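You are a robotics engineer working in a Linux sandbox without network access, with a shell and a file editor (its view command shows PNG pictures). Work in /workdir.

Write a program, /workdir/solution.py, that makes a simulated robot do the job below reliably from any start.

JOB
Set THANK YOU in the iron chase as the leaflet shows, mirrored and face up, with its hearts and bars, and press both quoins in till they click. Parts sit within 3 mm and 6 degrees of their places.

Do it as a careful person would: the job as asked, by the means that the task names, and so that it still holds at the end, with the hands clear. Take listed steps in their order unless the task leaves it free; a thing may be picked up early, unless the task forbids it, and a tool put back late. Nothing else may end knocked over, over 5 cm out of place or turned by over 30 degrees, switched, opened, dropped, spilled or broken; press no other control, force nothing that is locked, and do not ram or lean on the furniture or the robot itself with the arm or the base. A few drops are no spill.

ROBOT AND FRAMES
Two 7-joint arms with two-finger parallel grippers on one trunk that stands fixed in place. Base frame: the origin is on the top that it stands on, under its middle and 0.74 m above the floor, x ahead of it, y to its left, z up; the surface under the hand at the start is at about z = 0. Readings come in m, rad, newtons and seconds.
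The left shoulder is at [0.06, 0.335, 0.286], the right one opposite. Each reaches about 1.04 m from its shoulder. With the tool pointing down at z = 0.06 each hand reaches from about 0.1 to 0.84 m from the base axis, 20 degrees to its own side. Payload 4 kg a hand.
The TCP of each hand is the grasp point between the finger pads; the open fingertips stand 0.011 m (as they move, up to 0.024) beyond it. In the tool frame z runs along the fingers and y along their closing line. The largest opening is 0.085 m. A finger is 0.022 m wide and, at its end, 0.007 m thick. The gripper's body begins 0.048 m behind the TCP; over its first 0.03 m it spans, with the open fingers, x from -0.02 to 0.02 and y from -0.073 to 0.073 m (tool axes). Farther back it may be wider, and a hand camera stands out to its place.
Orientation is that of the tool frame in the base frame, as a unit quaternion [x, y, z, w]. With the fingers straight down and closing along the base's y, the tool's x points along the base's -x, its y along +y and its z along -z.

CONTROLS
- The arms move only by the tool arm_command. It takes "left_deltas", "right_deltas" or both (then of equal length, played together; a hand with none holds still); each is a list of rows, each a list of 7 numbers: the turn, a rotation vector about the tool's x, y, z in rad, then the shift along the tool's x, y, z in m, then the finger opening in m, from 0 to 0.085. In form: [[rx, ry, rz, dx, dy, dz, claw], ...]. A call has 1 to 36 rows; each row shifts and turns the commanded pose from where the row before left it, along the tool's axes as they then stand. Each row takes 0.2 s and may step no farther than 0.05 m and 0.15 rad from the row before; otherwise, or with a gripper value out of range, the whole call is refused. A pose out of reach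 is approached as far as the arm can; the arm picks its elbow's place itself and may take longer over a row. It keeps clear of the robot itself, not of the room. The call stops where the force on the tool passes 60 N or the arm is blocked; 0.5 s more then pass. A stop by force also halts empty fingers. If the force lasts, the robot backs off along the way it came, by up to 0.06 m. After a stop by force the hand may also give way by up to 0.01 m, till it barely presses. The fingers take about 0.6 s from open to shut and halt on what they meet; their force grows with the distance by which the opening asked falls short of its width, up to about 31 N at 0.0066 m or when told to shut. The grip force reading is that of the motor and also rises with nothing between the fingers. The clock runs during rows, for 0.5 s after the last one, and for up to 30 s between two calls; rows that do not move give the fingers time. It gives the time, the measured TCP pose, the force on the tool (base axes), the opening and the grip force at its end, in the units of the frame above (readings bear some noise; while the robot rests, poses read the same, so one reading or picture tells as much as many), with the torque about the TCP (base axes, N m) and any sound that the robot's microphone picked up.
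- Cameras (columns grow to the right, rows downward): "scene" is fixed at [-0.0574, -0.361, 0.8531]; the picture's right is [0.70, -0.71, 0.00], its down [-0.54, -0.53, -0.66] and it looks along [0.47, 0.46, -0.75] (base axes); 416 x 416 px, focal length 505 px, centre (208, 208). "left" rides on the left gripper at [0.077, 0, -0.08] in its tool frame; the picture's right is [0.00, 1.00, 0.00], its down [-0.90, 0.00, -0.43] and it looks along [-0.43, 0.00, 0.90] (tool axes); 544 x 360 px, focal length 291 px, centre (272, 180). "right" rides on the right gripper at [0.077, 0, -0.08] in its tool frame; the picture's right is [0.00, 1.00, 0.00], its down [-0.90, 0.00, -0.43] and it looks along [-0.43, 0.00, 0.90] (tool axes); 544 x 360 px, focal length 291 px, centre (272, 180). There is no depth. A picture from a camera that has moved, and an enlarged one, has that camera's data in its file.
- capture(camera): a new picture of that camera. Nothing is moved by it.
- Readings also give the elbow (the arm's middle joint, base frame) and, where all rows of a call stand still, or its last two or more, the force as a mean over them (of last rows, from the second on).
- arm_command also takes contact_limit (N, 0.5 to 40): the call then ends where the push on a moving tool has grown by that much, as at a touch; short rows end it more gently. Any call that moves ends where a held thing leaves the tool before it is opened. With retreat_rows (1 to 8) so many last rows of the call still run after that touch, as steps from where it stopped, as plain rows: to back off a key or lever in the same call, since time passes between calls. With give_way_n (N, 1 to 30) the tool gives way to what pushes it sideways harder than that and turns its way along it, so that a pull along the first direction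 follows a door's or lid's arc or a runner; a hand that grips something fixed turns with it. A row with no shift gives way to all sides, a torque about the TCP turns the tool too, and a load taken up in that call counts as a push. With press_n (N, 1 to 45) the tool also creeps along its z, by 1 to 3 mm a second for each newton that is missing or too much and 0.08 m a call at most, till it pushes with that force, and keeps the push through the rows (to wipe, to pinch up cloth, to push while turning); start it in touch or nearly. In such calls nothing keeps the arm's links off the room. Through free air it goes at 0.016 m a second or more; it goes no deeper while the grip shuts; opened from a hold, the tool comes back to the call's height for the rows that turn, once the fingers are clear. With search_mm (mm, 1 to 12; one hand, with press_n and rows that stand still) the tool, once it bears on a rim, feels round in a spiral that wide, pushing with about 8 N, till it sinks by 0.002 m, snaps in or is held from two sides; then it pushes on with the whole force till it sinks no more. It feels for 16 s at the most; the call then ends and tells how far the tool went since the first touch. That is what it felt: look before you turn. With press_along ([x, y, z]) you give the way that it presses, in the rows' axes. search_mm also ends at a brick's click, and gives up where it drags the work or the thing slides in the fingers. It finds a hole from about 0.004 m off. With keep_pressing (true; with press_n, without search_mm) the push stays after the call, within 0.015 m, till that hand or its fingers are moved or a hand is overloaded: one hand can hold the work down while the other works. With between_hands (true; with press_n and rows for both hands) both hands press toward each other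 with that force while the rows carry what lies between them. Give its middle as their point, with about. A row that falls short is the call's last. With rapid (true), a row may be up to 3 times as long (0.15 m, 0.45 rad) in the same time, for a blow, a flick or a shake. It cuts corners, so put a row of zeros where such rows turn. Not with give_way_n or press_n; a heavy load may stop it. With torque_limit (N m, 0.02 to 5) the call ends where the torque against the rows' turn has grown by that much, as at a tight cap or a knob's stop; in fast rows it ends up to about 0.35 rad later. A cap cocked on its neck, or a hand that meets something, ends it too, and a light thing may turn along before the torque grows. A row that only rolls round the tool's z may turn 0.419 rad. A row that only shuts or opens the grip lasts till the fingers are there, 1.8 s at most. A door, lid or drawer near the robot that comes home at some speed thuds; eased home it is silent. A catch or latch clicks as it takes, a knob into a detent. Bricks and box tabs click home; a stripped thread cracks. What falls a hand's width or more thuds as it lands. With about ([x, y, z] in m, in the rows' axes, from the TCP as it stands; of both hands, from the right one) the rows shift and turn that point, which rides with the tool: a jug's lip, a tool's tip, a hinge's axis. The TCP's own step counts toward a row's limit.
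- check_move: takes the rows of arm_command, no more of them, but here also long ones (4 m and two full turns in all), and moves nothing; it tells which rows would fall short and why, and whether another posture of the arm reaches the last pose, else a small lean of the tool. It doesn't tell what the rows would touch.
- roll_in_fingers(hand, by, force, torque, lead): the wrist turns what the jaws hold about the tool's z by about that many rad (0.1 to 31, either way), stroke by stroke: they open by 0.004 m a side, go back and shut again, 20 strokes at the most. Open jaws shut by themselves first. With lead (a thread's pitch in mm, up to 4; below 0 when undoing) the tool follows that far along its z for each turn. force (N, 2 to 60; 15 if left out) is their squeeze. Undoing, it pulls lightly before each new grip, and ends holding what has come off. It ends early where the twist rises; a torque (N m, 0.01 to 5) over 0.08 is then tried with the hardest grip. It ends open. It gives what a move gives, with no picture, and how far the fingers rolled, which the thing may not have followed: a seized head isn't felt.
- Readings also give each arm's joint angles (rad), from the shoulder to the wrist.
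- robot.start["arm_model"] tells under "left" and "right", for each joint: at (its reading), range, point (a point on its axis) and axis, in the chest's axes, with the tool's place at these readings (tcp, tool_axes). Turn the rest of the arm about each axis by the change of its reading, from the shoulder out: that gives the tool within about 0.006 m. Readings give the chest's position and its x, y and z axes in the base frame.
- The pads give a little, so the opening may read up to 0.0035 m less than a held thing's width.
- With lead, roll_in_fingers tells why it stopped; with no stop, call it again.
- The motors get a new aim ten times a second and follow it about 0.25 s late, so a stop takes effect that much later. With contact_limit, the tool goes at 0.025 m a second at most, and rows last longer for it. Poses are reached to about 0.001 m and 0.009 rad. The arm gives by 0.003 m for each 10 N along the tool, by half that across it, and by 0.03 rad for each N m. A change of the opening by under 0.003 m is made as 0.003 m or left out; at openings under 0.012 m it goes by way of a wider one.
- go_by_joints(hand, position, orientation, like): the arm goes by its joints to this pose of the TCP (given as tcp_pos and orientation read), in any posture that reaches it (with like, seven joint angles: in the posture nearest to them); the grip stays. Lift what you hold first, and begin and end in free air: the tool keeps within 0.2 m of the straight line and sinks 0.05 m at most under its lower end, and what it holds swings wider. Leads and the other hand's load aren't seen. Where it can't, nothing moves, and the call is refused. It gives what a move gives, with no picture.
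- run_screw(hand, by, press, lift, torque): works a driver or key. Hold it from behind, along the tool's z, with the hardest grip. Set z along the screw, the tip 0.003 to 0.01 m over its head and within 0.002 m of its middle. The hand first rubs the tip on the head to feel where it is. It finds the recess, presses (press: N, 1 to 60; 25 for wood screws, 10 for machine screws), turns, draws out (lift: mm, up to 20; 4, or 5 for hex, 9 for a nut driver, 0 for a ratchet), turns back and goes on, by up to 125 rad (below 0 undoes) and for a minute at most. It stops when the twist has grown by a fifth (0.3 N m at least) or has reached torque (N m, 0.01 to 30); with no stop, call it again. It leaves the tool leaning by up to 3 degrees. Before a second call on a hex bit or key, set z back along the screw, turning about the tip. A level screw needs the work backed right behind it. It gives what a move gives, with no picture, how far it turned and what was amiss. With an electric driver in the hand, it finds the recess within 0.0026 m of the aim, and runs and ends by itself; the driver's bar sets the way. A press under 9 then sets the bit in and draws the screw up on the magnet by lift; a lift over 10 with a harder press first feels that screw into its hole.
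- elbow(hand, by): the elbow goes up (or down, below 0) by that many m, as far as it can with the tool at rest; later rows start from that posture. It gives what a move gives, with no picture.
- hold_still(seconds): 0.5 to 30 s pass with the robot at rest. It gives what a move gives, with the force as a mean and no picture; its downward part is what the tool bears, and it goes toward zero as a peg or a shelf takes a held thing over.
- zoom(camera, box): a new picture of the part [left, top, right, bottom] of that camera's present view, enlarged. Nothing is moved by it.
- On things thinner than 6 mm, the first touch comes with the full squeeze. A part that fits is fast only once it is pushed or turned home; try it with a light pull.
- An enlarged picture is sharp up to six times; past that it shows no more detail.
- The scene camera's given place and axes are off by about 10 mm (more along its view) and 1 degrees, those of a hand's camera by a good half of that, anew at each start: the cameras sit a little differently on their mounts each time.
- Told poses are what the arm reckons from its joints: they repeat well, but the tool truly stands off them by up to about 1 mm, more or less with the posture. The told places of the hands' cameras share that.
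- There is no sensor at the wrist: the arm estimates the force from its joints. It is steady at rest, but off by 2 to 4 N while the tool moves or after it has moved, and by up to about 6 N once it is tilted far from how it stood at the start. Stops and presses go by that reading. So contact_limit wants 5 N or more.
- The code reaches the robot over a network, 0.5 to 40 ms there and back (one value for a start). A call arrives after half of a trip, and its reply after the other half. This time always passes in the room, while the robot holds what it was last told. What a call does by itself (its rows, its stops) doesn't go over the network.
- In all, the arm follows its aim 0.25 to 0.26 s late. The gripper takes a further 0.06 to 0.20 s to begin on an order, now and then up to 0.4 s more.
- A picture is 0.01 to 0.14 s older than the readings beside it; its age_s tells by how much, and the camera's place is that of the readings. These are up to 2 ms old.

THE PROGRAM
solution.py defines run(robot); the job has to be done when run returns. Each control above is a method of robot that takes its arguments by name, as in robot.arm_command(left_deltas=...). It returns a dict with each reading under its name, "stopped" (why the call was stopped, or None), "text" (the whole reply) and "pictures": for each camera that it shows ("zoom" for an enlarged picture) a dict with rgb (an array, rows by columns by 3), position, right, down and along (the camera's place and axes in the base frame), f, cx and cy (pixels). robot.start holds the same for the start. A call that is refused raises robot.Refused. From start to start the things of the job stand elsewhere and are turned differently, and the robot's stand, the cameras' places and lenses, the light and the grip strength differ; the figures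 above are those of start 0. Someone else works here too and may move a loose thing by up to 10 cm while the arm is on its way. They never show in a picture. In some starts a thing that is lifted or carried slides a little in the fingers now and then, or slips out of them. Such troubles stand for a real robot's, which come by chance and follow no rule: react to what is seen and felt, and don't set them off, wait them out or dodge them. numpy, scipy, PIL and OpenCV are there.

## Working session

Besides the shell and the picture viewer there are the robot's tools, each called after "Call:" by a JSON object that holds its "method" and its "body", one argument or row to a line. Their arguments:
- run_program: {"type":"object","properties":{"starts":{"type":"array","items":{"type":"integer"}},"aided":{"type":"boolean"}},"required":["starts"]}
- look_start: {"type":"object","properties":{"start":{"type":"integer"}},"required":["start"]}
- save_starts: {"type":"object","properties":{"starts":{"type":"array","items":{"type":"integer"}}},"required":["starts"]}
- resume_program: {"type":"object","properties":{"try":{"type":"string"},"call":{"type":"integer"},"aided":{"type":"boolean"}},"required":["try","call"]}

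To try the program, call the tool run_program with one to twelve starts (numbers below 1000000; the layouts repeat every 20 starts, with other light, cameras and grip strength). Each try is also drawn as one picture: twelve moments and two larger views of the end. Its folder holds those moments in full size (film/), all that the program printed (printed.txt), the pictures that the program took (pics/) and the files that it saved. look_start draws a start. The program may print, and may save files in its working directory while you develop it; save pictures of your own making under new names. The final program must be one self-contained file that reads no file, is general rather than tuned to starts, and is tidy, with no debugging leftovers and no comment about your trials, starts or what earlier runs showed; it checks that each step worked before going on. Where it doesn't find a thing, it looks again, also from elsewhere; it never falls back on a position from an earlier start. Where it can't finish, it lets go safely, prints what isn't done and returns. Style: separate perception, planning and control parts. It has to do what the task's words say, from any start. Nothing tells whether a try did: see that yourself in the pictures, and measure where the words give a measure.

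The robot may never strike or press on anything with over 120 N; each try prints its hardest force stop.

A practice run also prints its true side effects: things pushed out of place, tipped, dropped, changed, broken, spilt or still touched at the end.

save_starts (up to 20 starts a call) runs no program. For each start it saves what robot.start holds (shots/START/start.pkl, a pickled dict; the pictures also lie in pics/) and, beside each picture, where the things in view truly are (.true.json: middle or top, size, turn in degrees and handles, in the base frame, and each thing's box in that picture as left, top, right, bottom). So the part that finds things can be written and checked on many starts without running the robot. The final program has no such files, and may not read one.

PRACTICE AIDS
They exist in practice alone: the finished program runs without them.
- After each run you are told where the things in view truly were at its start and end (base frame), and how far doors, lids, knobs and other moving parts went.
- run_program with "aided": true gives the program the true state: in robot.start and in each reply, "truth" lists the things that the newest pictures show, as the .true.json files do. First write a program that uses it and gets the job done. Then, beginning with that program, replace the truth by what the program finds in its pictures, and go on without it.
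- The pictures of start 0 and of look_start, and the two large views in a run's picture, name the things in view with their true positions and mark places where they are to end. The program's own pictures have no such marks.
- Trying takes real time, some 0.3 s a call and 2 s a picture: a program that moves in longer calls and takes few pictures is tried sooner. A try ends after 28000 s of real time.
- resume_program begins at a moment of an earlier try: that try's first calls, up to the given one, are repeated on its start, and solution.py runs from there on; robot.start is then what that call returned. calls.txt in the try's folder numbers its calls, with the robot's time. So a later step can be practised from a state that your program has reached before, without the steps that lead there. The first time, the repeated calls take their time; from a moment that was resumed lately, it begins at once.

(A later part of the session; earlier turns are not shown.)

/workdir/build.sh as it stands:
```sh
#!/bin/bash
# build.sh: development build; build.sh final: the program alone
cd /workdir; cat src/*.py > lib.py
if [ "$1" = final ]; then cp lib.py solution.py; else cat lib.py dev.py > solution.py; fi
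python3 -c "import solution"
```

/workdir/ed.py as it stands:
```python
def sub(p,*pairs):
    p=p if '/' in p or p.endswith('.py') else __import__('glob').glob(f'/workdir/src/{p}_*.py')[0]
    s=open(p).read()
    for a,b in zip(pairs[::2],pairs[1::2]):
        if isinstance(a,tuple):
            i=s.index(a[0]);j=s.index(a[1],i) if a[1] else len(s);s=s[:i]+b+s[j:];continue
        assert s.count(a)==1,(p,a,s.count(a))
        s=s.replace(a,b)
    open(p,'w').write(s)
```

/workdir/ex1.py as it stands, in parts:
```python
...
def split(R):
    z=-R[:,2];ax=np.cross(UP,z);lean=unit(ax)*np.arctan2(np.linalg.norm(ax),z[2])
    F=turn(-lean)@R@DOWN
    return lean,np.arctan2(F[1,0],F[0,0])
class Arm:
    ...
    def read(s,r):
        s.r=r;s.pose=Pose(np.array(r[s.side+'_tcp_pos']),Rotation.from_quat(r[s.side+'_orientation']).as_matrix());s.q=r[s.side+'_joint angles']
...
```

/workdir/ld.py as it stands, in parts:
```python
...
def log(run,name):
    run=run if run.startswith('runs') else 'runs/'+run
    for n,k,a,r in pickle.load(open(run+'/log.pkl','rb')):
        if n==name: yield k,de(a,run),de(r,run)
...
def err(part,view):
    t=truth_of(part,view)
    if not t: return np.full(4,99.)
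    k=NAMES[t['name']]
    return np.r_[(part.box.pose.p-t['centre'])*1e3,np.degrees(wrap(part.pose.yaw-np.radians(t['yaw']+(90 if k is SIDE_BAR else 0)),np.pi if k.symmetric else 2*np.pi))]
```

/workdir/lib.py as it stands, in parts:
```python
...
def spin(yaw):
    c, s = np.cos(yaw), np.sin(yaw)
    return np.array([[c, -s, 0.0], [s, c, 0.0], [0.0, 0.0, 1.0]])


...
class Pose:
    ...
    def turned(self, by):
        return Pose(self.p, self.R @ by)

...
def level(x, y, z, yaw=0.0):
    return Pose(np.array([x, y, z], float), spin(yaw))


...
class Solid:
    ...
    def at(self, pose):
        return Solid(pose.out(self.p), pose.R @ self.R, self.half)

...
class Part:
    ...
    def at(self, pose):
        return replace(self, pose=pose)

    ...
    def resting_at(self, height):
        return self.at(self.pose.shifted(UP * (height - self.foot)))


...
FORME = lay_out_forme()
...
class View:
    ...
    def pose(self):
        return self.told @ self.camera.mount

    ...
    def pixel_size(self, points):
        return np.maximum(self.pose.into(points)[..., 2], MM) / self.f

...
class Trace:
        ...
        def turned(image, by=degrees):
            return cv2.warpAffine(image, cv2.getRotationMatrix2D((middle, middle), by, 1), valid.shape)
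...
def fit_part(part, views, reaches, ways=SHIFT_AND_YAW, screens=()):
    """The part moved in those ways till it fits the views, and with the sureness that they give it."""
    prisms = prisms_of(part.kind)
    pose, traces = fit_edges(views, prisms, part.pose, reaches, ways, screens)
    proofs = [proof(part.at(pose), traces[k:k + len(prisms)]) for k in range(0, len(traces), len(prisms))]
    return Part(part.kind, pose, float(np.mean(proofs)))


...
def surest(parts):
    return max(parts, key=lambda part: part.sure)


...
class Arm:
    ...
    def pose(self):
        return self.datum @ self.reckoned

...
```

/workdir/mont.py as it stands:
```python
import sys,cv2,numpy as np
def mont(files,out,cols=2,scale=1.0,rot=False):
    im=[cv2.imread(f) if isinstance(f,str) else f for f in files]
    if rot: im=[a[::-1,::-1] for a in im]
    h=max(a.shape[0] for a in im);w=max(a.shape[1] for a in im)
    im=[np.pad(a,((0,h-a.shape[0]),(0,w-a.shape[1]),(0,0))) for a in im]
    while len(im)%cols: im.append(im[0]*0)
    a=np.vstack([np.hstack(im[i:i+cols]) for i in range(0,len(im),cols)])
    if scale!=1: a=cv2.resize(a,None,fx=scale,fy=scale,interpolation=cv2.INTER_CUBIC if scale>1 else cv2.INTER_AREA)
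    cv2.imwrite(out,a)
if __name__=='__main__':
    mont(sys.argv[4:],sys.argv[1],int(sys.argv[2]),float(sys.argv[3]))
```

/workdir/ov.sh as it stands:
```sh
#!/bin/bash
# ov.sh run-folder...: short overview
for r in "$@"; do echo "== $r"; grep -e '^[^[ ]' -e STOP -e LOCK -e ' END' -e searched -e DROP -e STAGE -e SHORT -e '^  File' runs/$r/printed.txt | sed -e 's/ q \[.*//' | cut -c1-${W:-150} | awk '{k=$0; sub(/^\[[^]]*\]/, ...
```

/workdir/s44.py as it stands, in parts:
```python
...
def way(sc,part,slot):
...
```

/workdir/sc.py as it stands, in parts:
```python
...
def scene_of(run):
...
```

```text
                                                                                                                                                                                                                                                                                                                                                                                                                                                                                                                                                                                                                                                                                                                                                                                                                                                                                                                                                                                                                                                                                                                                                                                                                                                                                                                                                                                                                                                                                                                                                                                                                                                                                                                                                                                                                                                          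                                                                                                                                                                                                                                                                                                                                                                                                                                                                                                                                                                                                                                                                                                                                        .

start 44: the program ran to its end; ended at 913 s after 659 calls; force stops 0; side effects: none; picture: runs/035_start44/film.png
truly, at the start (base frame, m): letter k block middle [0.618, 0.305, 0.012], turned 107.0 degrees; letter n block middle [0.217, 0.229, 0.012], turned -85.0 degrees; letter a block middle [0.167, 0.234, 0.012], turned -153.0 degrees; letter h block middle [0.224, 0.068, 0.012], turned 159.0 degrees; letter t block middle [0.503, 0.089, 0.012], turned -16.0 degrees; heart block middle [0.569, 0.479, 0.012], turned 8.0 degrees; letter u block middle [0.575, 0.278, 0.012], turned -178.0 degrees; letter o block middle [0.365, 0.357, 0.017], turned -58.0 degrees; letter y block middle [0.247, 0.124, 0.012], turned 72.0 degrees; heart block middle [0.176, 0.284, 0.012], turned -105.0 degrees; long bar middle [0.399, -0.191, 0.013], turned -122.0 degrees; long bar middle [0.282, -0.068, 0.008], turned 110.0 degrees; side bar middle [0.218, -0.388, 0.008], turned -74.0 degrees; short steel quoin middle [0.476, -0.281, 0.015], turned -78.0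 degrees; long brass quoin middle [0.4, -0.426, 0.01], turned 152.0 degrees; type forme leaflet middle [0.632, 0.022, 0.133], turned -91.0 degrees
truly, at the end (base frame, m): letter k block middle [0.435, 0.08, 0.02], turned -90.0 degrees; letter n block middle [0.435, 0.059, 0.02], turned -90.0 degrees; letter a block middle [0.435, 0.038, 0.02], turned -90.0 degrees; letter h block middle [0.435, 0.017, 0.02], turned -90.0 degrees; letter t block middle [0.435, -0.003, 0.02], turned -90.0 degrees; heart block middle [0.398, -0.003, 0.02], turned -90.0 degrees; letter u block middle [0.398, 0.061, 0.02], turned -90.0 degrees; letter o block middle [0.398, 0.039, 0.02], turned -90.0 degrees; letter y block middle [0.398, 0.017, 0.02], turned -90.0 degrees; heart block middle [0.398, 0.08, 0.02], turned -90.0 degrees; long bar middle [0.379, 0.039, 0.016], turned -90.0 degrees; long bar middle [0.416, 0.039, 0.016], turned -90.0 degrees; side bar middle [0.41, -0.018, 0.016], turned 0.0 degrees; short steel quoin middle [0.41, -0.037, 0.018], turned -90.0 degrees; long brass quoin middle [0.36, 0.038, 0.018], turned -90.0 degrees; letter r block middle [0.388, 0.317, 0.017], turned -94.0 degrees
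                                                                                                                                                                                                                                                                                                                                                                                                                                                                                                                                                                                                                                                                                                                                                                                                                                                                                                                                                                                                                                                                                                                                                                                                                                                                                                                                                                                                                                                                                                                                                                                                                                                                                                                                                                                                                                                                                                                                                                                                                                                                                                                                                                                                                                                                                                                                                                                                                                                                                                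                                                                                                  .

start 45: the program ran to its end; ended at 880 s after 640 calls; force stops 0; side effects: none; picture: runs/035_start45/film.png
truly, at the start (base frame, m): letter k block middle [0.163, 0.187, 0.012], turned -108.0 degrees; letter n block middle [0.349, 0.147, 0.017], turned -5.0 degrees; letter a block middle [0.32, 0.261, 0.017], turned 160.0 degrees; letter h block middle [0.471, 0.149, 0.017], turned -126.0 degrees; letter t block middle [0.239, 0.095, 0.012], turned -52.0 degrees; heart block middle [0.495, -0.103, 0.012], turned 59.0 degrees; letter u block middle [0.637, 0.24, 0.012], turned 55.0 degrees; letter o block middle [0.239, -0.037, 0.012], turned 63.0 degrees; letter y block middle [0.446, 0.45, 0.012], turned -76.0 degrees; heart block middle [0.524, 0.247, 0.012], turned -95.0 degrees; long bar middle [0.198, -0.131, 0.008], turned 157.0 degrees; long bar middle [0.381, -0.34, 0.013], turned 129.0 degrees; side bar middle [0.403, -0.262, 0.013], turned -53.0 degrees; short steel quoin middle [0.297, -0.048, 0.01], turned -169.0 degrees; long brass quoin middle [0.262, 0.026, 0.01], turned 43.0 degrees; type forme leaflet middle [0.639, -0.03, 0.133], turned -90.0 degrees
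truly, at the end (base frame, m): letter k block middle [0.435, 0.029, 0.02], turned -90.0 degrees; letter n block middle [0.435, 0.009, 0.02], turned -90.0 degrees; letter a block middle [0.435, -0.012, 0.02], turned -90.0 degrees; letter h block middle [0.435, -0.034, 0.02], turned -90.0 degrees; letter t block middle [0.435, -0.053, 0.02], turned -90.0 degrees; heart block middle [0.398, 0.03, 0.02], turned -90.0 degrees; letter u block middle [0.398, 0.011, 0.02], turned -90.0 degrees; letter o block middle [0.398, -0.011, 0.02], turned 90.0 degrees; letter y block middle [0.398, -0.033, 0.02], turned -90.0 degrees; heart block middle [0.398, -0.053, 0.02], turned -90.0 degrees; long bar middle [0.416, -0.011, 0.016], turned 90.0 degrees; long bar middle [0.379, -0.011, 0.016], turned 90.0 degrees; side bar middle [0.41, -0.068, 0.016], turned 0.0 degrees; short steel quoin middle [0.41, -0.087, 0.018], turned 90.0 degrees; long brass quoin middle [0.36, -0.012, 0.018], turned 90.0 degrees; axle nut middle [0.388, 0.541, 0.012], turned -90.0 degrees
                                                                                                                                                                                                                                                                                                                                                                                                                                                                                                                                                                                                                                                                                                                                                                                                                                                                                                                                                                                                                                                                                                                                                                                                                                                                                                                                                                                 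                                                                                                                                                                                                                                                                                                                                                                                                                                                                                                                                                                                                                                                                                                                                                                                                                                                                                                                                                                                                                                                                                                                                                                                                                 .

start 46: the program ran to its end; ended at 876 s after 622 calls; force stops 0; side effects: none; picture: runs/035_start46/film.png
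truly, at the start (base frame, m): letter k block middle [0.294, 0.07, 0.012], turned -104.0 degrees; letter n block middle [0.285, -0.05, 0.012], turned -130.0 degrees; letter a block middle [0.566, 0.215, 0.012], turned 12.0 degrees; letter h block middle [0.432, 0.41, 0.012], turned -86.0 degrees; letter t block middle [0.493, -0.047, 0.012], turned 12.0 degrees; heart block middle [0.534, 0.385, 0.012], turned -42.0 degrees; letter u block middle [0.439, 0.202, 0.017], turned 119.0 degrees; letter o block middle [0.199, 0.065, 0.012], turned -33.0 degrees; letter y block middle [0.289, 0.023, 0.012], turned -120.0 degrees; heart block middle [0.332, 0.208, 0.017], turned -41.0 degrees; long bar middle [0.329, -0.479, 0.008], turned -39.0 degrees; long bar middle [0.339, -0.244, 0.013], turned 34.0 degrees; side bar middle [0.453, -0.371, 0.013], turned -8.0 degrees; short steel quoin middle [0.207, -0.093, 0.01], turned -125.0 degrees; long brass quoin middle [0.15, -0.336, 0.01], turned 138.0 degrees; type forme leaflet middle [0.639, -0.03, 0.133], turned -90.0 degrees
truly, at the end (base frame, m): letter k block middle [0.435, 0.029, 0.02], turned -90.0 degrees; letter n block middle [0.435, 0.009, 0.02], turned -90.0 degrees; letter a block middle [0.435, -0.012, 0.02], turned -90.0 degrees; letter h block middle [0.435, -0.034, 0.02], turned -90.0 degrees; letter t block middle [0.435, -0.053, 0.02], turned -90.0 degrees; heart block middle [0.398, -0.053, 0.02], turned -90.0 degrees; letter u block middle [0.398, 0.011, 0.02], turned -90.0 degrees; letter o block middle [0.398, -0.011, 0.02], turned 90.0 degrees; letter y block middle [0.398, -0.033, 0.02], turned -90.0 degrees; heart block middle [0.398, 0.03, 0.02], turned -90.0 degrees; long bar middle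 [0.379, -0.011, 0.016], turned -90.0 degrees; long bar middle [0.416, -0.011, 0.016], turned -90.0 degrees; side bar middle [0.41, -0.068, 0.016], turned 0.0 degrees; short steel quoin middle [0.41, -0.087, 0.018], turned -90.0 degrees; long brass quoin middle [0.36, -0.012, 0.018], turned -90.0 degrees; axle nut middle [0.388, 0.541, 0.012], turned -90.0 degrees
                                                                                                                                                                                                                                                                                                                                                                                                                                                                                                                                                                                                                                                                                                                                                                                                                                                                                                                                                                                                                                                                                                                                                                                                                                                                                                                                                                                                                                                                                                                                                                                                                                                                                                                                                                                                                                                                                                                                                                                                                                                                                                                 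                                                                                                                                                                                                                                                                                                                                                                                                                                                                                 .

start 47: the program ran to its end; ended at 848 s after 612 calls; force stops 0; side effects: none; picture: runs/035_start47/film.png
truly, at the start (base frame, m): letter n block middle [0.44, 0.283, 0.017], turned 178.0 degrees; letter a block middle [0.143, 0.112, 0.012], turned 179.0 degrees; letter h block middle [0.252, -0.004, 0.012], turned -37.0 degrees; letter t block middle [0.362, 0.384, 0.012], turned -179.0 degrees; heart block middle [0.404, 0.404, 0.012], turned -3.0 degrees; letter u block middle [0.306, -0.011, 0.012], turned 98.0 degrees; letter o block middle [0.185, -0.006, 0.012], turned -30.0 degrees; letter y block middle [0.588, 0.37, 0.012], turned 162.0 degrees; heart block middle [0.588, 0.203, 0.012], turned 3.0 degrees; long bar middle [0.502, -0.158, 0.008], turned 73.0 degrees; long bar middle [0.129, -0.231, 0.008], turned -128.0 degrees; side bar middle [0.293, -0.116, 0.008], turned -104.0 degrees; short steel quoin middle [0.519, -0.519, 0.01], turned -50.0 degrees; long brass quoin middle [0.221, -0.242, 0.01], turned -156.0 degrees; type forme leaflet middle [0.649, -0.106, 0.133], turned -89.0 degrees; letter r block middle [0.388, 0.217, 0.017], turned -94.0 degrees
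truly, at the end (base frame, m): letter k block middle [0.435, -0.021, 0.02], turned -90.0 degrees; letter n block middle [0.435, -0.041, 0.02], turned 90.0 degrees; letter a block middle [0.435, -0.062, 0.02], turned -90.0 degrees; letter h block middle [0.435, -0.084, 0.02], turned -90.0 degrees; letter t block middle [0.435, -0.103, 0.02], turned -90.0 degrees; heart block middle [0.398, -0.103, 0.02], turned -90.0 degrees; letter u block middle [0.398, -0.039, 0.02], turned -90.0 degrees; letter o block middle [0.398, -0.061, 0.02], turned 90.0 degrees; letter y block middle [0.397, -0.083, 0.02], turned -90.0 degrees; heart block middle [0.398, -0.02, 0.02], turned -90.0 degrees; long bar middle [0.416, -0.061, 0.016], turned -90.0 degrees; long bar middle [0.378, -0.061, 0.016], turned 89.0 degrees; side bar middle [0.41, -0.118, 0.016], turned 0.0 degrees; short steel quoin middle [0.41, -0.137, 0.018], turned 90.0 degrees; long brass quoin middle [0.36, -0.062, 0.018], turned 90.0 degrees; cross screw middle [0.448, 0.491, 0.014], turned -90.0 degrees
                                                                                                                                                                                                                                                                                                                                                                                                                                                                                                                                                                                                                                                                                                                                                                                                                                                                                                                                                                                                                                                                                                                                                                                                                                                                                                                                                                          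                                                                                                                                                                                                                                                                                                                                                                                                                                                                                                                                                                                                                                                                                                                                                                                                                                                                                                                                                                                                                                                                                                                                                                                                                        .

start 48: the program ran to its end; ended at 1001 s after 743 calls; force stops 0; side effects: none; picture: runs/035_start48/film.png
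truly, at the start (base frame, m): letter k block middle [0.44, 0.119, 0.017], turned 85.0 degrees; letter n block middle [0.234, -0.131, 0.012], turned 51.0 degrees; letter a block middle [0.246, 0.118, 0.012], turned -2.0 degrees; letter h block middle [0.391, 0.044, 0.012], turned -92.0 degrees; letter t block middle [0.527, 0.327, 0.012], turned -155.0 degrees; heart block middle [0.438, 0.24, 0.017], turned -102.0 degrees; letter u block middle [0.252, -0.072, 0.012], turned -133.0 degrees; letter o block middle [0.498, 0.004, 0.012], turned -18.0 degrees; letter y block middle [0.489, -0.06, 0.012], turned -176.0 degrees; heart block middle [0.187, 0.179, 0.012], turned -62.0 degrees; long bar middle [0.45, -0.333, 0.013], turned -98.0 degrees; long bar middle [0.307, -0.056, 0.008], turned -96.0 degrees; side bar middle [0.321, -0.204, 0.008], turned -180.0 degrees; short steel quoin middle [0.398, -0.365, 0.015], turned -172.0 degrees; long brass quoin middle [0.385, -0.293, 0.015], turned 92.0 degrees; letter e block middle [0.456, 0.19, 0.017], turned -86.0 degrees
truly, at the end (base frame, m): letter k block middle [0.435, -0.021, 0.02], turned -90.0 degrees; letter n block middle [0.435, -0.041, 0.02], turned 90.0 degrees; letter a block middle [0.435, -0.062, 0.02], turned -90.0 degrees; letter h block middle [0.435, -0.084, 0.02], turned -90.0 degrees; letter t block middle [0.435, -0.103, 0.02], turned -90.0 degrees; heart block middle [0.398, -0.103, 0.02], turned -90.0 degrees; letter u block middle [0.398, -0.039, 0.02], turned -90.0 degrees; letter o block middle [0.398, -0.061, 0.02], turned -90.0 degrees; letter y block middle [0.398, -0.083, 0.02], turned -90.0 degrees; heart block middle [0.398, -0.02, 0.02], turned -90.0 degrees; long bar middle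 [0.379, -0.061, 0.016], turned -90.0 degrees; long bar middle [0.416, -0.061, 0.016], turned -90.0 degrees; side bar middle [0.41, -0.118, 0.016], turned -180.0 degrees; short steel quoin middle [0.41, -0.137, 0.018], turned -90.0 degrees; long brass quoin middle [0.36, -0.062, 0.018], turned -90.0 degrees; axle nut middle [0.388, 0.491, 0.012], turned -90.0 degrees
                                                                                                                                                                                                                                                                                                                                                                                                                                                                                                                                                                                                                                                                                                                                                                                                                                                                                                                                                                                                                                                                                                                                                                                                                                                                                                                                                                                                                                                                                                                                                                                                                                                                                                                                                                                                                                                                                                                                                                                                                                                                                                              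                                                                                                                                                                                                                                                                                                                                                                                                                                                                                    .

start 49: the program ran to its end; ended at 948 s after 669 calls; force stops 0; side effects: none; picture: runs/035_start49/film.png
truly, at the start (base frame, m): letter k block middle [0.358, 0.072, 0.012], turned 103.0 degrees; letter n block middle [-0.008, 0.121, 0.012], turned 171.0 degrees; letter h block middle [0.123, -0.083, 0.012], turned -176.0 degrees; letter t block middle [0.396, 0.354, 0.012], turned 122.0 degrees; heart block middle [0.136, 0.049, 0.012], turned 63.0 degrees; letter u block middle [0.518, 0.229, 0.012], turned -72.0 degrees; letter o block middle [0.357, -0.04, 0.012], turned -135.0 degrees; letter y block middle [0.134, 0.43, 0.012], turned -83.0 degrees; heart block middle [0.294, 0.386, 0.012], turned -96.0 degrees; long bar middle [0.018, -0.162, 0.008], turned 127.0 degrees; long bar middle [0.207, -0.185, 0.013], turned -2.0 degrees; side bar middle [0.378, -0.325, 0.008], turned -83.0 degrees; short steel quoin middle [0.139, -0.018, 0.01], turned 103.0 degrees; long brass quoin middle [0.395, -0.499, 0.01], turned -168.0 degrees; type forme leaflet middle [0.489, -0.03, 0.133], turned -90.0 degrees; letter e block middle [0.306, 0.24, 0.017], turned -86.0 degrees
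truly, at the end (base frame, m): letter k block middle [0.285, 0.029, 0.02], turned -90.0 degrees; letter n block middle [0.285, 0.009, 0.02], turned 90.0 degrees; letter a block middle [0.285, -0.012, 0.02], turned -90.0 degrees; letter h block middle [0.285, -0.034, 0.02], turned -90.0 degrees; letter t block middle [0.285, -0.053, 0.02], turned -90.0 degrees; heart block middle [0.248, 0.03, 0.02], turned -90.0 degrees; letter u block middle [0.248, 0.011, 0.02], turned -90.0 degrees; letter o block middle [0.248, -0.011, 0.02], turned -90.0 degrees; letter y block middle [0.248, -0.033, 0.02], turned -90.0 degrees; heart block middle [0.248, -0.053, 0.02], turned -90.0 degrees; long bar middle [0.229, -0.011, 0.016], turned -90.0 degrees; long bar middle [0.266, -0.011, 0.016], turned -90.0 degrees; side bar middle [0.26, -0.068, 0.016], turned 0.0 degrees; short steel quoin middle [0.26, -0.087, 0.018], turned 90.0 degrees; long brass quoin middle [0.21, -0.012, 0.018], turned -90.0 degrees; cross screw middle [0.298, 0.541, 0.014], turned -90.0 degrees
                                                                                                                                                                                                                                                                                                                                                                                                                                                                                                                                                                                                                                                                                                                                                                                                                                                                                                                                                                                                                                                                                                                                                                                                                                                                                                                                                                           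                                                                                                                                                                                                                                                                                                                                                                                                                                                                                                                                                                                                                                                                                                                                                                                                                                                                                                                                                                                                                                                                                                                                                                                                                       .

start 50: the program ran to its end; ended at 903 s after 668 calls; force stops 0; side effects: none; picture: runs/035_start50/film.png
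truly, at the start (base frame, m): letter k block middle [0.54, 0.232, 0.012], turned -33.0 degrees; letter a block middle [0.262, 0.084, 0.017], turned 8.0 degrees; letter h block middle [0.282, 0.166, 0.017], turned -147.0 degrees; letter t block middle [0.238, -0.059, 0.012], turned 146.0 degrees; heart block middle [0.202, -0.105, 0.012], turned -76.0 degrees; letter u block middle [0.134, -0.157, 0.012], turned 87.0 degrees; letter o block middle [0.33, 0.255, 0.017], turned -116.0 degrees; letter y block middle [0.456, -0.012, 0.012], turned 135.0 degrees; heart block middle [0.395, 0.342, 0.012], turned 154.0 degrees; long bar middle [0.527, -0.433, 0.008], turned -109.0 degrees; long bar middle [0.382, -0.391, 0.013], turned 148.0 degrees; side bar middle [0.437, -0.25, 0.008], turned 171.0 degrees; short steel quoin middle [0.072, -0.215, 0.01], turned 156.0 degrees; long brass quoin middle [0.261, -0.307, 0.015], turned -25.0 degrees; type forme leaflet middle [0.592, -0.151, 0.133], turned -89.0 degrees; letter e block middle [0.4, 0.158, 0.017], turned -85.0 degrees
truly, at the end (base frame, m): letter k block middle [0.385, -0.071, 0.02], turned -90.0 degrees; letter n block middle [0.385, -0.091, 0.02], turned -90.0 degrees; letter a block middle [0.385, -0.112, 0.02], turned -90.0 degrees; letter h block middle [0.385, -0.134, 0.02], turned -90.0 degrees; letter t block middle [0.385, -0.153, 0.02], turned -90.0 degrees; heart block middle [0.348, -0.07, 0.02], turned -90.0 degrees; letter u block middle [0.348, -0.089, 0.02], turned -90.0 degrees; letter o block middle [0.348, -0.111, 0.02], turned -90.0 degrees; letter y block middle [0.348, -0.133, 0.02], turned -90.0 degrees; heart block middle [0.348, -0.153, 0.02], turned -90.0 degrees; long bar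 middle [0.329, -0.111, 0.016], turned -90.0 degrees; long bar middle [0.366, -0.111, 0.016], turned 90.0 degrees; side bar middle [0.36, -0.168, 0.016], turned -180.0 degrees; short steel quoin middle [0.36, -0.187, 0.018], turned 90.0 degrees; long brass quoin middle [0.31, -0.112, 0.018], turned -90.0 degrees; axle nut middle [0.338, 0.441, 0.012], turned -90.0 degrees
                                                                                                                                                                                                                                                                                                                                                                                                                                                                                                                                                                                                                                                                                                                                                                                                                                                                                                                                                                                                                                                                                                                                                                                                                                                                                                                                                                                                                                                                                                                                                                                                                                                                                                                                                                                                                                                                                                                                                                                                                                                                                                         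                                                                                                                                                                                                                                                                                                                                                                                                                                                                                         .
```

```bash
cd /workdir; ./ov.sh $(ls runs | grep ^035) | grep -v -e LOCK -e 'The forme' -e END | cut -c1-120; grep -h -e 'locate H' -e 'TRULY' runs/03[0-5]*/printed.txt | cut -c1-100 | awk '{print $5,$(NF-2)}' | tr '\n' ';'; grep -A14 'locate H' runs/035_start40/printed.txt | cut -c1-120
```

```text
== 035_start39
[197 242s] STOP stopped in row 4 (left hand): the held thing left the tool; the commanded pose is now the 
fill A: stopped in row 4 (left hand): the held thing left the tool; the commanded pose is now the measured one
[203 248s] searched A A 0.92 [518. 320.  13.]
== 035_start40
[562 757s] STOP stopped in row 5 (left hand): the held thing left the tool; the commanded pose is now the 
fill brass quoin: stopped in row 5 (left hand): the held thing left the tool; the commanded pose is now the measured one
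[579 781s] searched brass quoin brass quoin 0.83 [ 294. -167.   22.]
[580 781s]   plan left STAGE [ 180. -150.   10.] c3.6 lean 51
[586 797s]   plan left STAGE [ 180. -150.   10.] c3.5 lean 51
== 035_start41
fill N: it is not where it was
[161 196s] searched N N 0.91 [306. 161.  13.]
[260 339s]   plan left STAGE [210.  -60.   10.6] c13.0 lean 40
[390 545s] STOP stopped in row 7 (left hand): the held thing left the tool; the commanded pose is now the 
fill U: stopped in row 7 (left hand): the held thing left the tool; the commanded pose is now the measured one
[407 564s] searched U U 0.93 [362. 130.  16.]
[410 582s]   plan right STAGE [180.  -90.   10.6] c3.9 lean 50
[415 592s]   plan right STAGE [180.  -90.   10.6] c3.2 lean 50
== 035_start42
fill long bar: the fingers met something on their way down
== 035_start43
[481 655s] searched heart heart 0.81 [ 74. 244.  13.]
[482 655s]   plan left STAGE [150.  120.   10.6] c14.1 lean 40
== 035_start44
fill long bar: the fingers met something on their way down
[331 436s] SHORT time: 436.5 left_tcp_pos: [0.4309, 0.43, 0.3293] left_orientation: [-0.705, 0.709, -0.002, 0.0] left_co
fill heart: the right arm fell short
[367 486s]   plan left STAGE [450.  210.   10.6] c11.7 lean 0
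[373 494s]   plan left STAGE [450.  210.   10.6] c11.0 lean 0
fill U: the grip missed
[384 515s] searched U U 0.88 [640. 304.  13.]
[385 515s]   plan left STAGE [450.  210.   10.6] c10.7 lean 0
[549 762s]   plan left STAGE [ 330.  -240.     7.4] c12.3 lean 10
== 035_start45
fill H: it is not where it was
[232 291s] searched H H 0.90 [466. 207.  13.]
[368 489s]   plan left STAGE [360.  180.   10.6] c11.6 lean 20
[374 504s]   plan left STAGE [360.  180.   10.6] c11.5 lean 20
== 035_start46
[180 219s]   plan left STAGE [ 450.  -210.    10.6] c11.3 lean 10
[186 233s]   plan left STAGE [ 450.  -210.    10.6] c11.1 lean 10
== 035_start47
== 035_start48
[283 337s] STOP stopped in row 8 (left hand): the held thing left the tool; the commanded pose is now the 
fill T: stopped in row 8 (left hand): the held thing left the tool; the commanded pose is now the measured one
[303 362s] searched T T 0.91 [489. 219.  18.]
[306 379s]   plan right STAGE [180.   90.   10.6] c9.3 lean 40
[312 385s]   plan right STAGE [180.   90.   10.6] c8.6 lean 40
[403 525s] STOP stopped in row 10 (right hand): the held thing left the tool; the commanded pose is now th
fill heart: stopped in row 10 (right hand): the held thing left the tool; the commanded pose is now the measured one
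[424 551s] searched heart heart 1.07 [421. 139.  14.]
[427 566s]   plan left STAGE [330.  120.   10.6] c2.6 lean 50
[433 575s]   plan left STAGE [330.  120.   10.6] c1.5 lean 60
fill steel quoin: it is not where it was
[707 955s] searched steel quoin steel quoin 0.95 [ 340. -424.   12.]
== 035_start49
[412 570s]   plan left STAGE [270.  180.   10.6] c12.7 lean 40
[418 579s]   plan left STAGE [270.  180.   10.6] c12.6 lean 40
[469 652s]   plan right STAGE [420.  270.   10.6] c11.7 lean 10
[534 749s] STOP stopped in row 3 (left hand): the held thing left the tool; the commanded pose is now the 
fill long bar: stopped in row 3 (left hand): the held thing left the tool; the commanded pose is now the measured one
[543 765s] searched long bar long bar 0.93 [  31. -156.   10.]
== 035_start50
[178 187s] searched N N 0.85 [198. 179.  13.]
[392 496s] STOP stopped in row 17 (left hand): the held thing left the tool; the commanded pose is now the
fill U: stopped in row 17 (left hand): the held thing left the tool; the commanded pose is now the measured one
[397 502s] searched U U 0.97 [ 254. -118.   13.]
[628 839s]   plan left STAGE [ 180. -150.   10.] c13.5 lean 0
0.95 0.3;0.95 -0.6;0.96 -0.7;0.76 -0.3;0.95 0.1;0.95 -0.7;0.93 -0.0;0.96 -0.4;0.95 -0.1;0.96 -0.2;0.95 -0.5;0.95 0.0;0.77 -0.4;1.00 -6.1];1.00 90.0;0.55 133.7;0.40 -84.8;1.00 -4.3];1.00 0.7];0.94 0.1;0.94 0.0;0.95 0.1;0.82 -0.6;0.97 -0.1;0.90 0.1;0.94 0.2;0.96 0.1;0.93 0.6;0.95 0.5;0.95 0.2;0.96 -0.0;0.82 179.5;0.88 -0.2;0.95 0.1;0.95 -0.6;0.94 -0.3;0.23 11.];0.96 -0.5;0.96 -0.4;0.96 -0.3;0.95 -0.5;0.95 0.6;0.92 -0.6;[221 272s]   locate H 0.82 [351. 127.  16.] err [-0.   1.2 -0.3] 179.5 tilt 0
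[222 272s]   plan left final c0.0 lean 0 q [ 0.9  0.5  0.4  2.1 -0.3  0.6  1.3]
[225 278s]     feel 0.6 [ 0.2 -0.5 -0.4] F [ 0.5  1.1 -0.8]
[226 280s]     took H -0.2
[229 284s]   held 0.81 moved [-0.1 -0.1 -0. ] 0.0 err [ 0.1  1.8 -0.4] 179.9 tilt 0
[231 288s]     feel 4.1 [-0.4 -0.3  4.1] F [ 0.  -0.6  0. ]
[236 295s]     feel 0.5 [ 0.2 -0.4 -0.3] F [ 0.8  0.5 -0.1]
[238 298s]     feel 2.4 [-2.5  0.3  0.2] F [-0.2  0.3  0. ]
[242 304s]     feel 0.4 [ 0.3  0.1 -0.3] F [ 0.5 -0.6  0.5]
[244 306s]     feel 2.2 [-1.  -1.9  0.9] F [ 0.1 -3.5 -0.1]
[246 308s]     push H
[249 310s]   chase 4 H least 0.74 worst 0.5 err [ 1.   1.3 -0.3] 179.1 tilt 0
[252 314s]   plan right final c1.0 lean 0 q [ 0.6  0.3  1.2  1.6 -0.3  1.4  2.2]
[257 321s]   locate T 0.98 [471. 216.  11.] err [ 0.6  1.2 -0.3] -0.2 tilt 0
[258 321s]   plan right final c0.4 lean 0 q [ 1.1  1.1  0.6  0.7 -0.6  1.4  1.9]
```

```bash
cd /workdir; cat data.py | head -20; cat > s46.py <<'E'
import sys
from ld import *
np.set_printoptions(precision=2,suppress=True,linewidth=200)
for r in sorted(glob.glob('runs/03[0-5]*')):
    for k,a,res in log(r,'locate'):
        if res.kind.name!='H' or not res.upright: continue
        guess,views,floors=a
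        fl=res.at(res.pose.turned(spin(np.pi)))
        o=[]
        for vs in (views[-1:],views[:1]):
            o+= [fit_part(p,vs,(1.5,0.8)).sure for p in (res,fl)]
        print(r[5:],k,'%.2f'%res.sure,'guess %.0f'%err(guess,views[-1])[3],'res %.0f'%err(res,views[-1])[3],np.array(o),len(views),'%.2f'%(views[-1].pixel_size(res.pose.p)*1e3))
E
OMP_NUM_THREADS=1 timeout 500 python3 s46.py
```

```text
from lib import *
import pickle,glob,os
from mont import mont
np.set_printoptions(precision=2,suppress=True,linewidth=200)
c_,s_=np.cos(LENS_TILT),np.sin(LENS_TILT)
MOUNT=LENS
def mkview(p,cam,opening=0.085):
    v=View(p,cam,None,opening);v.tool=v.told@MOUNT.inverse();return v
NAMES={'heart block':BLOCKS['heart'],'long bar':LONG_BAR,'side bar':SIDE_BAR,'long brass quoin':BRASS_QUOIN,'short steel quoin':STEEL_QUOIN}
NAMES.update({f'letter {k.lower()} block':v for k,v in BLOCKS.items()})
def true_part(t):
    k=NAMES[t['name']];return Part(k,level(*t['centre'][:2],t['foot_top_z'][0]+k.size[2]/2,np.radians(t['yaw']+(90 if k is SIDE_BAR else 0))))
def load(s):
    D=pickle.load(open(sorted(glob.glob(f'/workdir/runs/008_start{s}/data.pkl'))[-1],'rb'))
    C={h:Camera() for h in('left','right')};ch={}
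    cf=f'/workdir/v/calb{s}.pkl'
    S=[mkview(p,C[h]) for h,p,q in D['survey']];T=[mkview(p,C[h]) for h,p in D['tiles']];K=[mkview(p,C[h]) for h,p in D['cal']]
    for h in C: C[h].white=neutral_colour([v for v in S if v.camera is C[h]])
    if os.path.exists(cf):
        m,ch=pickle.load(open(cf,'rb'))
030_start14 226 0.95 guess 0 res 0 [0.95 0.78 0.88 0.73] 2 0.17
030_start14 244 0.95 guess -0 res -1 [0.95 0.79 0.87 0.85] 2 0.17
030_start20 213 0.96 guess -1 res -1 [0.96 0.82 0.91 0.89] 2 0.17
030_start21 230 0.76 guess -0 res -0 [0.71 0.6  0.8  0.7 ] 2 0.18
030_start22 216 0.95 guess 0 res 0 [0.95 0.78 0.85 0.84] 2 0.18
030_start23 211 0.95 guess -1 res -1 [0.95 0.8  0.95 0.86] 2 0.17
030_start24 232 0.93 guess -0 res -0 [0.93 0.76 0.83 0.8 ] 2 0.17
030_start25 218 0.96 guess -0 res -0 [0.96 0.8  0.83 0.81] 2 0.17
030_start26 234 0.95 guess -0 res -0 [0.95 0.78 0.83 0.76] 2 0.17
031_start27 238 0.96 guess -0 res -0 [0.96 0.8  0.96 0.79] 2 0.18
031_start28 246 0.95 guess -0 res -1 [0.96 0.79 0.86 0.85] 2 0.17
031_start29 212 0.95 guess -0 res 0 [0.96 0.8  0.94 0.8 ] 2 0.18
031_start30 246 0.77 guess -0 res -0 [0.79 0.62 0.69 0.69] 2 0.17
031_start32 241 0.94 guess 1 res 0 [0.94 0.82 0.88 0.78] 2 0.18
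031_start33 238 0.94 guess -0 res 0 [0.94 0.81 0.79 0.78] 2 0.18
031_start34 227 0.95 guess 0 res 0 [0.95 0.79 0.82 0.74] 2 0.17
031_start35 217 0.82 guess -0 res -1 [0.82 0.68 0.85 0.69] 2 0.17
031_start36 225 0.97 guess -0 res -0 [0.97 0.8  0.95 0.85] 2 0.17
031_start37 223 0.90 guess 0 res 0 [0.9  0.73 0.92 0.85] 2 0.17
031_start38 220 0.94 guess 0 res 0 [0.93 0.8  0.85 0.83] 2 0.17
032_start29 217 0.96 guess -0 res 0 [0.96 0.81 0.96 0.82] 2 0.18
032_start31 234 0.93 guess 1 res 1 [0.92 0.77 0.81 0.79] 2 0.18
033_start31 280 0.95 guess 0 res 1 [0.3  0.28 0.18 0.21] 2 0.18
034_start22 312 0.95 guess 0 res 0 [0.96 0.8  0.83 0.84] 2 0.18
035_start39 243 0.96 guess -0 res -0 [0.96 0.81 0.95 0.81] 2 0.18
035_start40 221 0.82 guess 180 res 179 [0.81 0.97 0.84 0.87] 2 0.17
035_start41 232 0.88 guess -0 res -0 [0.88 0.73 0.7  0.54] 2 0.18
035_start42 222 0.95 guess 0 res 0 [0.95 0.78 0.89 0.88] 2 0.17
035_start43 225 0.95 guess -1 res -1 [0.95 0.79 0.83 0.81] 2 0.17
035_start44 220 0.94 guess 0 res -0 [0.94 0.79 0.95 0.86] 2 0.17
035_start45 226 0.23 guess -4 res -3 [0.07 0.07 0.32 0.3 ] 2 0.17
035_start45 238 0.96 guess -0 res -0 [0.96 0.8  0.93 0.86] 2 0.17
035_start46 239 0.96 guess -0 res -0 [0.96 0.8  0.96 0.78] 2 0.18
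035_start47 226 0.96 guess -0 res -0 [0.96 0.81 0.97 0.8 ] 2 0.17
035_start48 243 0.95 guess -1 res -1 [0.95 0.8  0.88 0.85] 2 0.18
035_start49 222 0.95 guess 1 res 1 [0.95 0.8  0.89 0.83] 2 0.17
035_start50 251 0.92 guess -0 res -1 [0.89 0.75 0.96 0.87] 2 0.17
```

```bash
cd /workdir; python3 - <<'E'
from ed import sub
sub('d','''    last = fit_part(part, views[-1:], (1.5, 0.8))
''','''    flips = (0,) if part.kind.symmetric else (0, np.pi)
    last = surest(fit_part(part.at(part.pose.turned(spin(flip))), views[-1:], (1.5, 0.8)) for flip in flips)
''')
E
./build.sh; grep -B8 -A22 SHORT runs/035_start44/printed.txt | cut -c1-150; sed -n 325,345p runs/035_start44/calls.txt
```

```text
[312 416s]     feel 0.9 [-0.2 -0.8  0.2] F [ 0.6  0.2 -0.8]
[316 422s]     feel 0.5 [ 0.2  0.2 -0.3] F [ 1.3  1.7 -1.2]
[317 423s]     feel 3.4 [-3.4 -0.  -0.4] F [-1.7  2.  -0.7]
[319 426s]     push long bar
[322 427s]   chase 6 long bar least 0.91 worst 0.4 err [ 2.8 -0.9 -0.6] -0.0 tilt 0
[323 427s]   plan right final c1.4 lean 0 q [ 0.3  0.9 -0.8  1.2  0.4  1.4  2.2]
[328 434s]   locate heart 0.82 [177. 284.  11.] err [ 1.3 -0.1 -0.3] -0.2 tilt 0
[329 434s]   plan right final c1.3 lean 0 q [ 1.3  1.  -0.2  1.1  0.2  1.1 -0.2]
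[331 436s] SHORT time: 436.5 left_tcp_pos: [0.4309, 0.43, 0.3293] left_orientation: [-0.705, 0.709, -0.002, 0.0] left_contact_force: [-2.8, -1.0, 3.2]
fill heart: the right arm fell short
[332 436s] CHECK (row 1: the arm would meet the robot's body; short by 0.004 m and 0.0 
[333 436s]   plan right final c2.8 lean 20 q [ 1.3  1.  -0.2  1.1  0.2  1.1 -0.2]
[337 440s]   locate heart 0.90 [177. 283.  11.] err [ 1.2 -0.6 -0.3] -0.5 tilt 0
[338 440s]   plan right final c2.8 lean 20 q [ 1.2  0.8 -0.3  1.6  0.5  0.5 -0.5]
[341 445s]     feel 0.5 [ 0.4  0.1 -0.2] F [ 0.5  1.4 -0.8]
[342 446s]     took heart -0.2
[345 452s]   held 0.70 moved [0.2 0.4 0. ] 0.0 err [ 0.2 -0.6 -0.2] 0.5 tilt 1
[347 456s]     feel 4.4 [ 0.  -0.1  4.4] F [1.2 2.1 0.8]
[352 463s]     feel 0.7 [-0.1 -0.2 -0.7] F [ 0.8  0.5 -0.2]
[353 465s]     feel 3.6 [-3.6  0.5 -0. ] F [-1.6  1.  -0.7]
[357 471s]     feel 0.8 [ 0.1 -0.5  0.5] F [ 0.4  1.7 -0.8]
[359 474s]     feel 1.7 [ 0.1 -1.6 -0.4] F [ 1.   1.2 -0.3]
[361 476s]     push heart
[364 477s]   chase 7 heart least 0.86 worst 0.5 err [ 2.6  0.  -0.3] 0.3 tilt 0
[367 486s]   plan left STAGE [450.  210.   10.6] c11.7 lean 0 q [ 0.   0.2  0.4  1.6 -0.1  1.4  1.9]
[372 494s]   locate U 0.96 [577. 277.  11.] err [ 1.6 -0.6 -0.3] 0.0 tilt 0
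[373 494s]   plan left STAGE [450.  210.   10.6] c11.0 lean 0 q [ 0.6  0.8  0.8  1.6 -0.7  1.  -1.1]
[376 504s]     feel 1.4 [-1.   0.9  0.3] F [-1.1  0.7  4.8]
fill U: the grip missed
[384 515s] searched U U 0.88 [640. 304.  13.]
[385 515s]   plan left STAGE [450.  210.   10.6] c10.7 lean 0 q [-0.3  0.7 -0.2  1.5 -0.4  1.1  2. ]
325 432.8 s arm_command
326 432.8 s zoom
327 433.9 s arm_command
328 433.9 s zoom
329 434.8 s check_move
330 435.7 s arm_command
331 436.5 s arm_command
332 437.0 s check_move
333 437.1 s check_move
334 438.4 s arm_command
335 438.5 s zoom
336 439.6 s arm_command
337 439.6 s zoom
338 440.4 s check_move
339 441.3 s arm_command
340 442.7 s arm_command
341 445.0 s arm_command
342 446.3 s arm_command
343 448.7 s arm_command
344 451.9 s arm_command
345 451.9 s zoom
```

```bash
cd /workdir; cat sc.py; cat s44.py
```

```text
from ld import *
import json
SH=[np.array([0.06,0.335,0.286]),np.array([0.06,-0.335,0.286])]
LIMBS=[Limb('left',SH[0]),Limb('right',SH[1])]
HANDS={l:(l.rest_pose,0.0) for l in LIMBS}
def scene_of(run):
    sc=Scene(SH)
    k,a,r=next(log(run,'calibrate'));sc.chase=r
    t=next(t for v in a[1] for t in v.truth if 'leaflet' in t['name'])
    sc.leaflet=Pose(np.array(t['centre']),spin(np.radians(t['yaw']))@turn([LEAFLET_SLOPE,0,0]))
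    last=0
    for k,a,r in log(run,'guess_parts'):
        if len(sc.views)<12: sc.views.append(a[0]);last=k
    for k,a,part in log(run,'examine'):
        if k>last+8: break
        rivals=[o for o in sc.parts if overlap(part,o)]
        if part.sure>max([SURE]+[o.sure for o in rivals]): sc.parts=[o for o in sc.parts if o not in rivals]+[part]
    return sc
# share of moved parts that can't be fetched, over all layouts
from sc import *
import sys,time
np.set_printoptions(precision=2,suppress=True)
runs=[os.path.basename(r) for r in sorted(glob.glob('runs/030_start2*')+glob.glob('runs/031*'))+['runs/029_start19']][int(sys.argv[1])::2]
rng=np.random.default_rng(int(sys.argv[1]));tot=hard=0;bad=[]
def way(sc,part,slot):
    n=-1
    for n,plan in enumerate(plan_transfers(HANDS,sc,part,slot)):
        limb,tool=plan.pick.limb,plan.pick.tool
        held = part.at(tool.inverse() @ part.pose)
        lifted, over = (part.at(pose).resting_at(CARRY_HEIGHT).pose @ held.pose.inverse() for pose in (part.pose, plan.target))
        loaded = Solid.of([*hand_boxes(round(plan.pick.width, 3)), held.box])
        if plan_route(limb,limb.rest_pose,tool.shifted(UP*HOVER),Solid.of(hand_boxes(OPEN)),sc.obstacles(),SWIFT) and plan_route(limb,lifted,over,loaded,sc.obstacles(part),SWIFT):
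            return None
        if n>8: break
    return 'route' if n>=0 else 'noplan'
for run in runs:
    sc=scene_of(run);parts=list(sc.parts)
    for p in parts:
        slot=next((s for s in FORME if s.kind is p.kind),None)
        if not slot: continue
        for _ in range(5):
            a,d=rng.uniform(0,6.28),rng.uniform(0.03,0.1)
            q=p.at(level(*p.pose.p+d*np.array([np.cos(a),np.sin(a),0]),p.pose.yaw)).resting_at(0.0)
            sc.parts=[o for o in parts if o is not p]
            if Solid.of([q.box]).gap(sc.obstacles(None,-0.05))<0.008 or q.pose.p[0]<-0.05: continue
            tot+=1
            if min(length(q.pose.p[:2]-s[:2]) for s in SH)>0.17 and length(q.pose.p[:2])>0.13 and Solid.of([q.box]).gap(Solid.of([sc.leaflet_box,*(box_between(*b,sc.chase.at_height(0)) for b in ROOM)]),0.1)>0.05: continue
            hard+=1;sc.parts.append(q);w=way(sc,q,slot)
            if w: bad.append((run,q.kind.name,q.pose.p,q.pose.yaw));print(run,q.kind.name,q.pose.p[:2],round(q.pose.yaw,2),w,'chase',sc.chase.p[:2],flush=True)
print(tot,hard,len(bad));pickle.dump(bad,open(f'v/bad{sys.argv[1]}.pkl','wb'))
```

```bash
cd /workdir; sed -i "s/k,a,r=next(log(run,'calibrate'));sc.chase=r/k,a,r=next(x for x in log(run,'calibrate') if x[2]);sc.chase=r/" sc.py; cat > s47.py <<'E'
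from sc import *
import sys
exec(open('s44.py').read().split('rng=')[1].split('\n',1)[1].split('for run in runs')[0])
run=sys.argv[1];sc=scene_of(run);K=next(p for p in sc.parts if p.kind.name=='K');sc.parts=[]
print('chase',sc.chase.p,'leaflet',sc.leaflet.p)
for y in (0.28,0.4):
    for back in (0.26,0.28,0.30,0.315):
        o=[]
        for yaw in np.radians([0,22,45,67,90,112,135,157]):
            q=K.at(level(sc.chase.p[0]+back,sc.chase.p[1]+y+0.03,0,yaw)).resting_at(0.0);sc.parts=[q]
            o.append((way(sc,q,FORME[0]) or 'ok')[:2])
        print(y,back,*o,flush=True)
E
(OMP_NUM_THREADS=1 timeout 550 python3 s47.py 035_start44 > v/a.txt 2>&1 &  OMP_NUM_THREADS=1 timeout 550 python3 s47.py 035_start49 > v/b.txt 2>&1; wait); cat v/a.txt v/b.txt
```

```text
chase [0.4  0.02 0.01] leaflet [0.63 0.02 0.13]
0.28 0.26 ok ok ok ok ok ok ok ok
0.28 0.28 ok ok ok ok ro ok ok ok
0.28 0.3 no ok ok ok no ok ok ok
0.28 0.315 no ok ro ok no ok ro ok
0.4 0.26 ok ok ok ok ok ok ok ok
0.4 0.28 ok ok ok ok ro ok ok ok
0.4 0.3 no no ok ok no no ok ok
0.4 0.315 no no ro ok no no ro ok
chase [ 0.25 -0.03  0.01] leaflet [ 0.49 -0.03  0.13]
0.28 0.26 ok ok ok ok ok ok ok ok
0.28 0.28 ok ok ok ok ok ok ok ok
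0.28 0.3 ok ok ro ok ok ok ro ok
0.28 0.315 ok ok no no ok ok no no
0.4 0.26 ok ok ok ok ok ok ok ok
0.4 0.28 ro ok ok ok no ok ok ok
0.4 0.3 no ok ok ok no ok ok ok
0.4 0.315 no ok ro ro no ok ro ok
```

```bash
cd /workdir; ./build.sh
```

```text
(no output)
```

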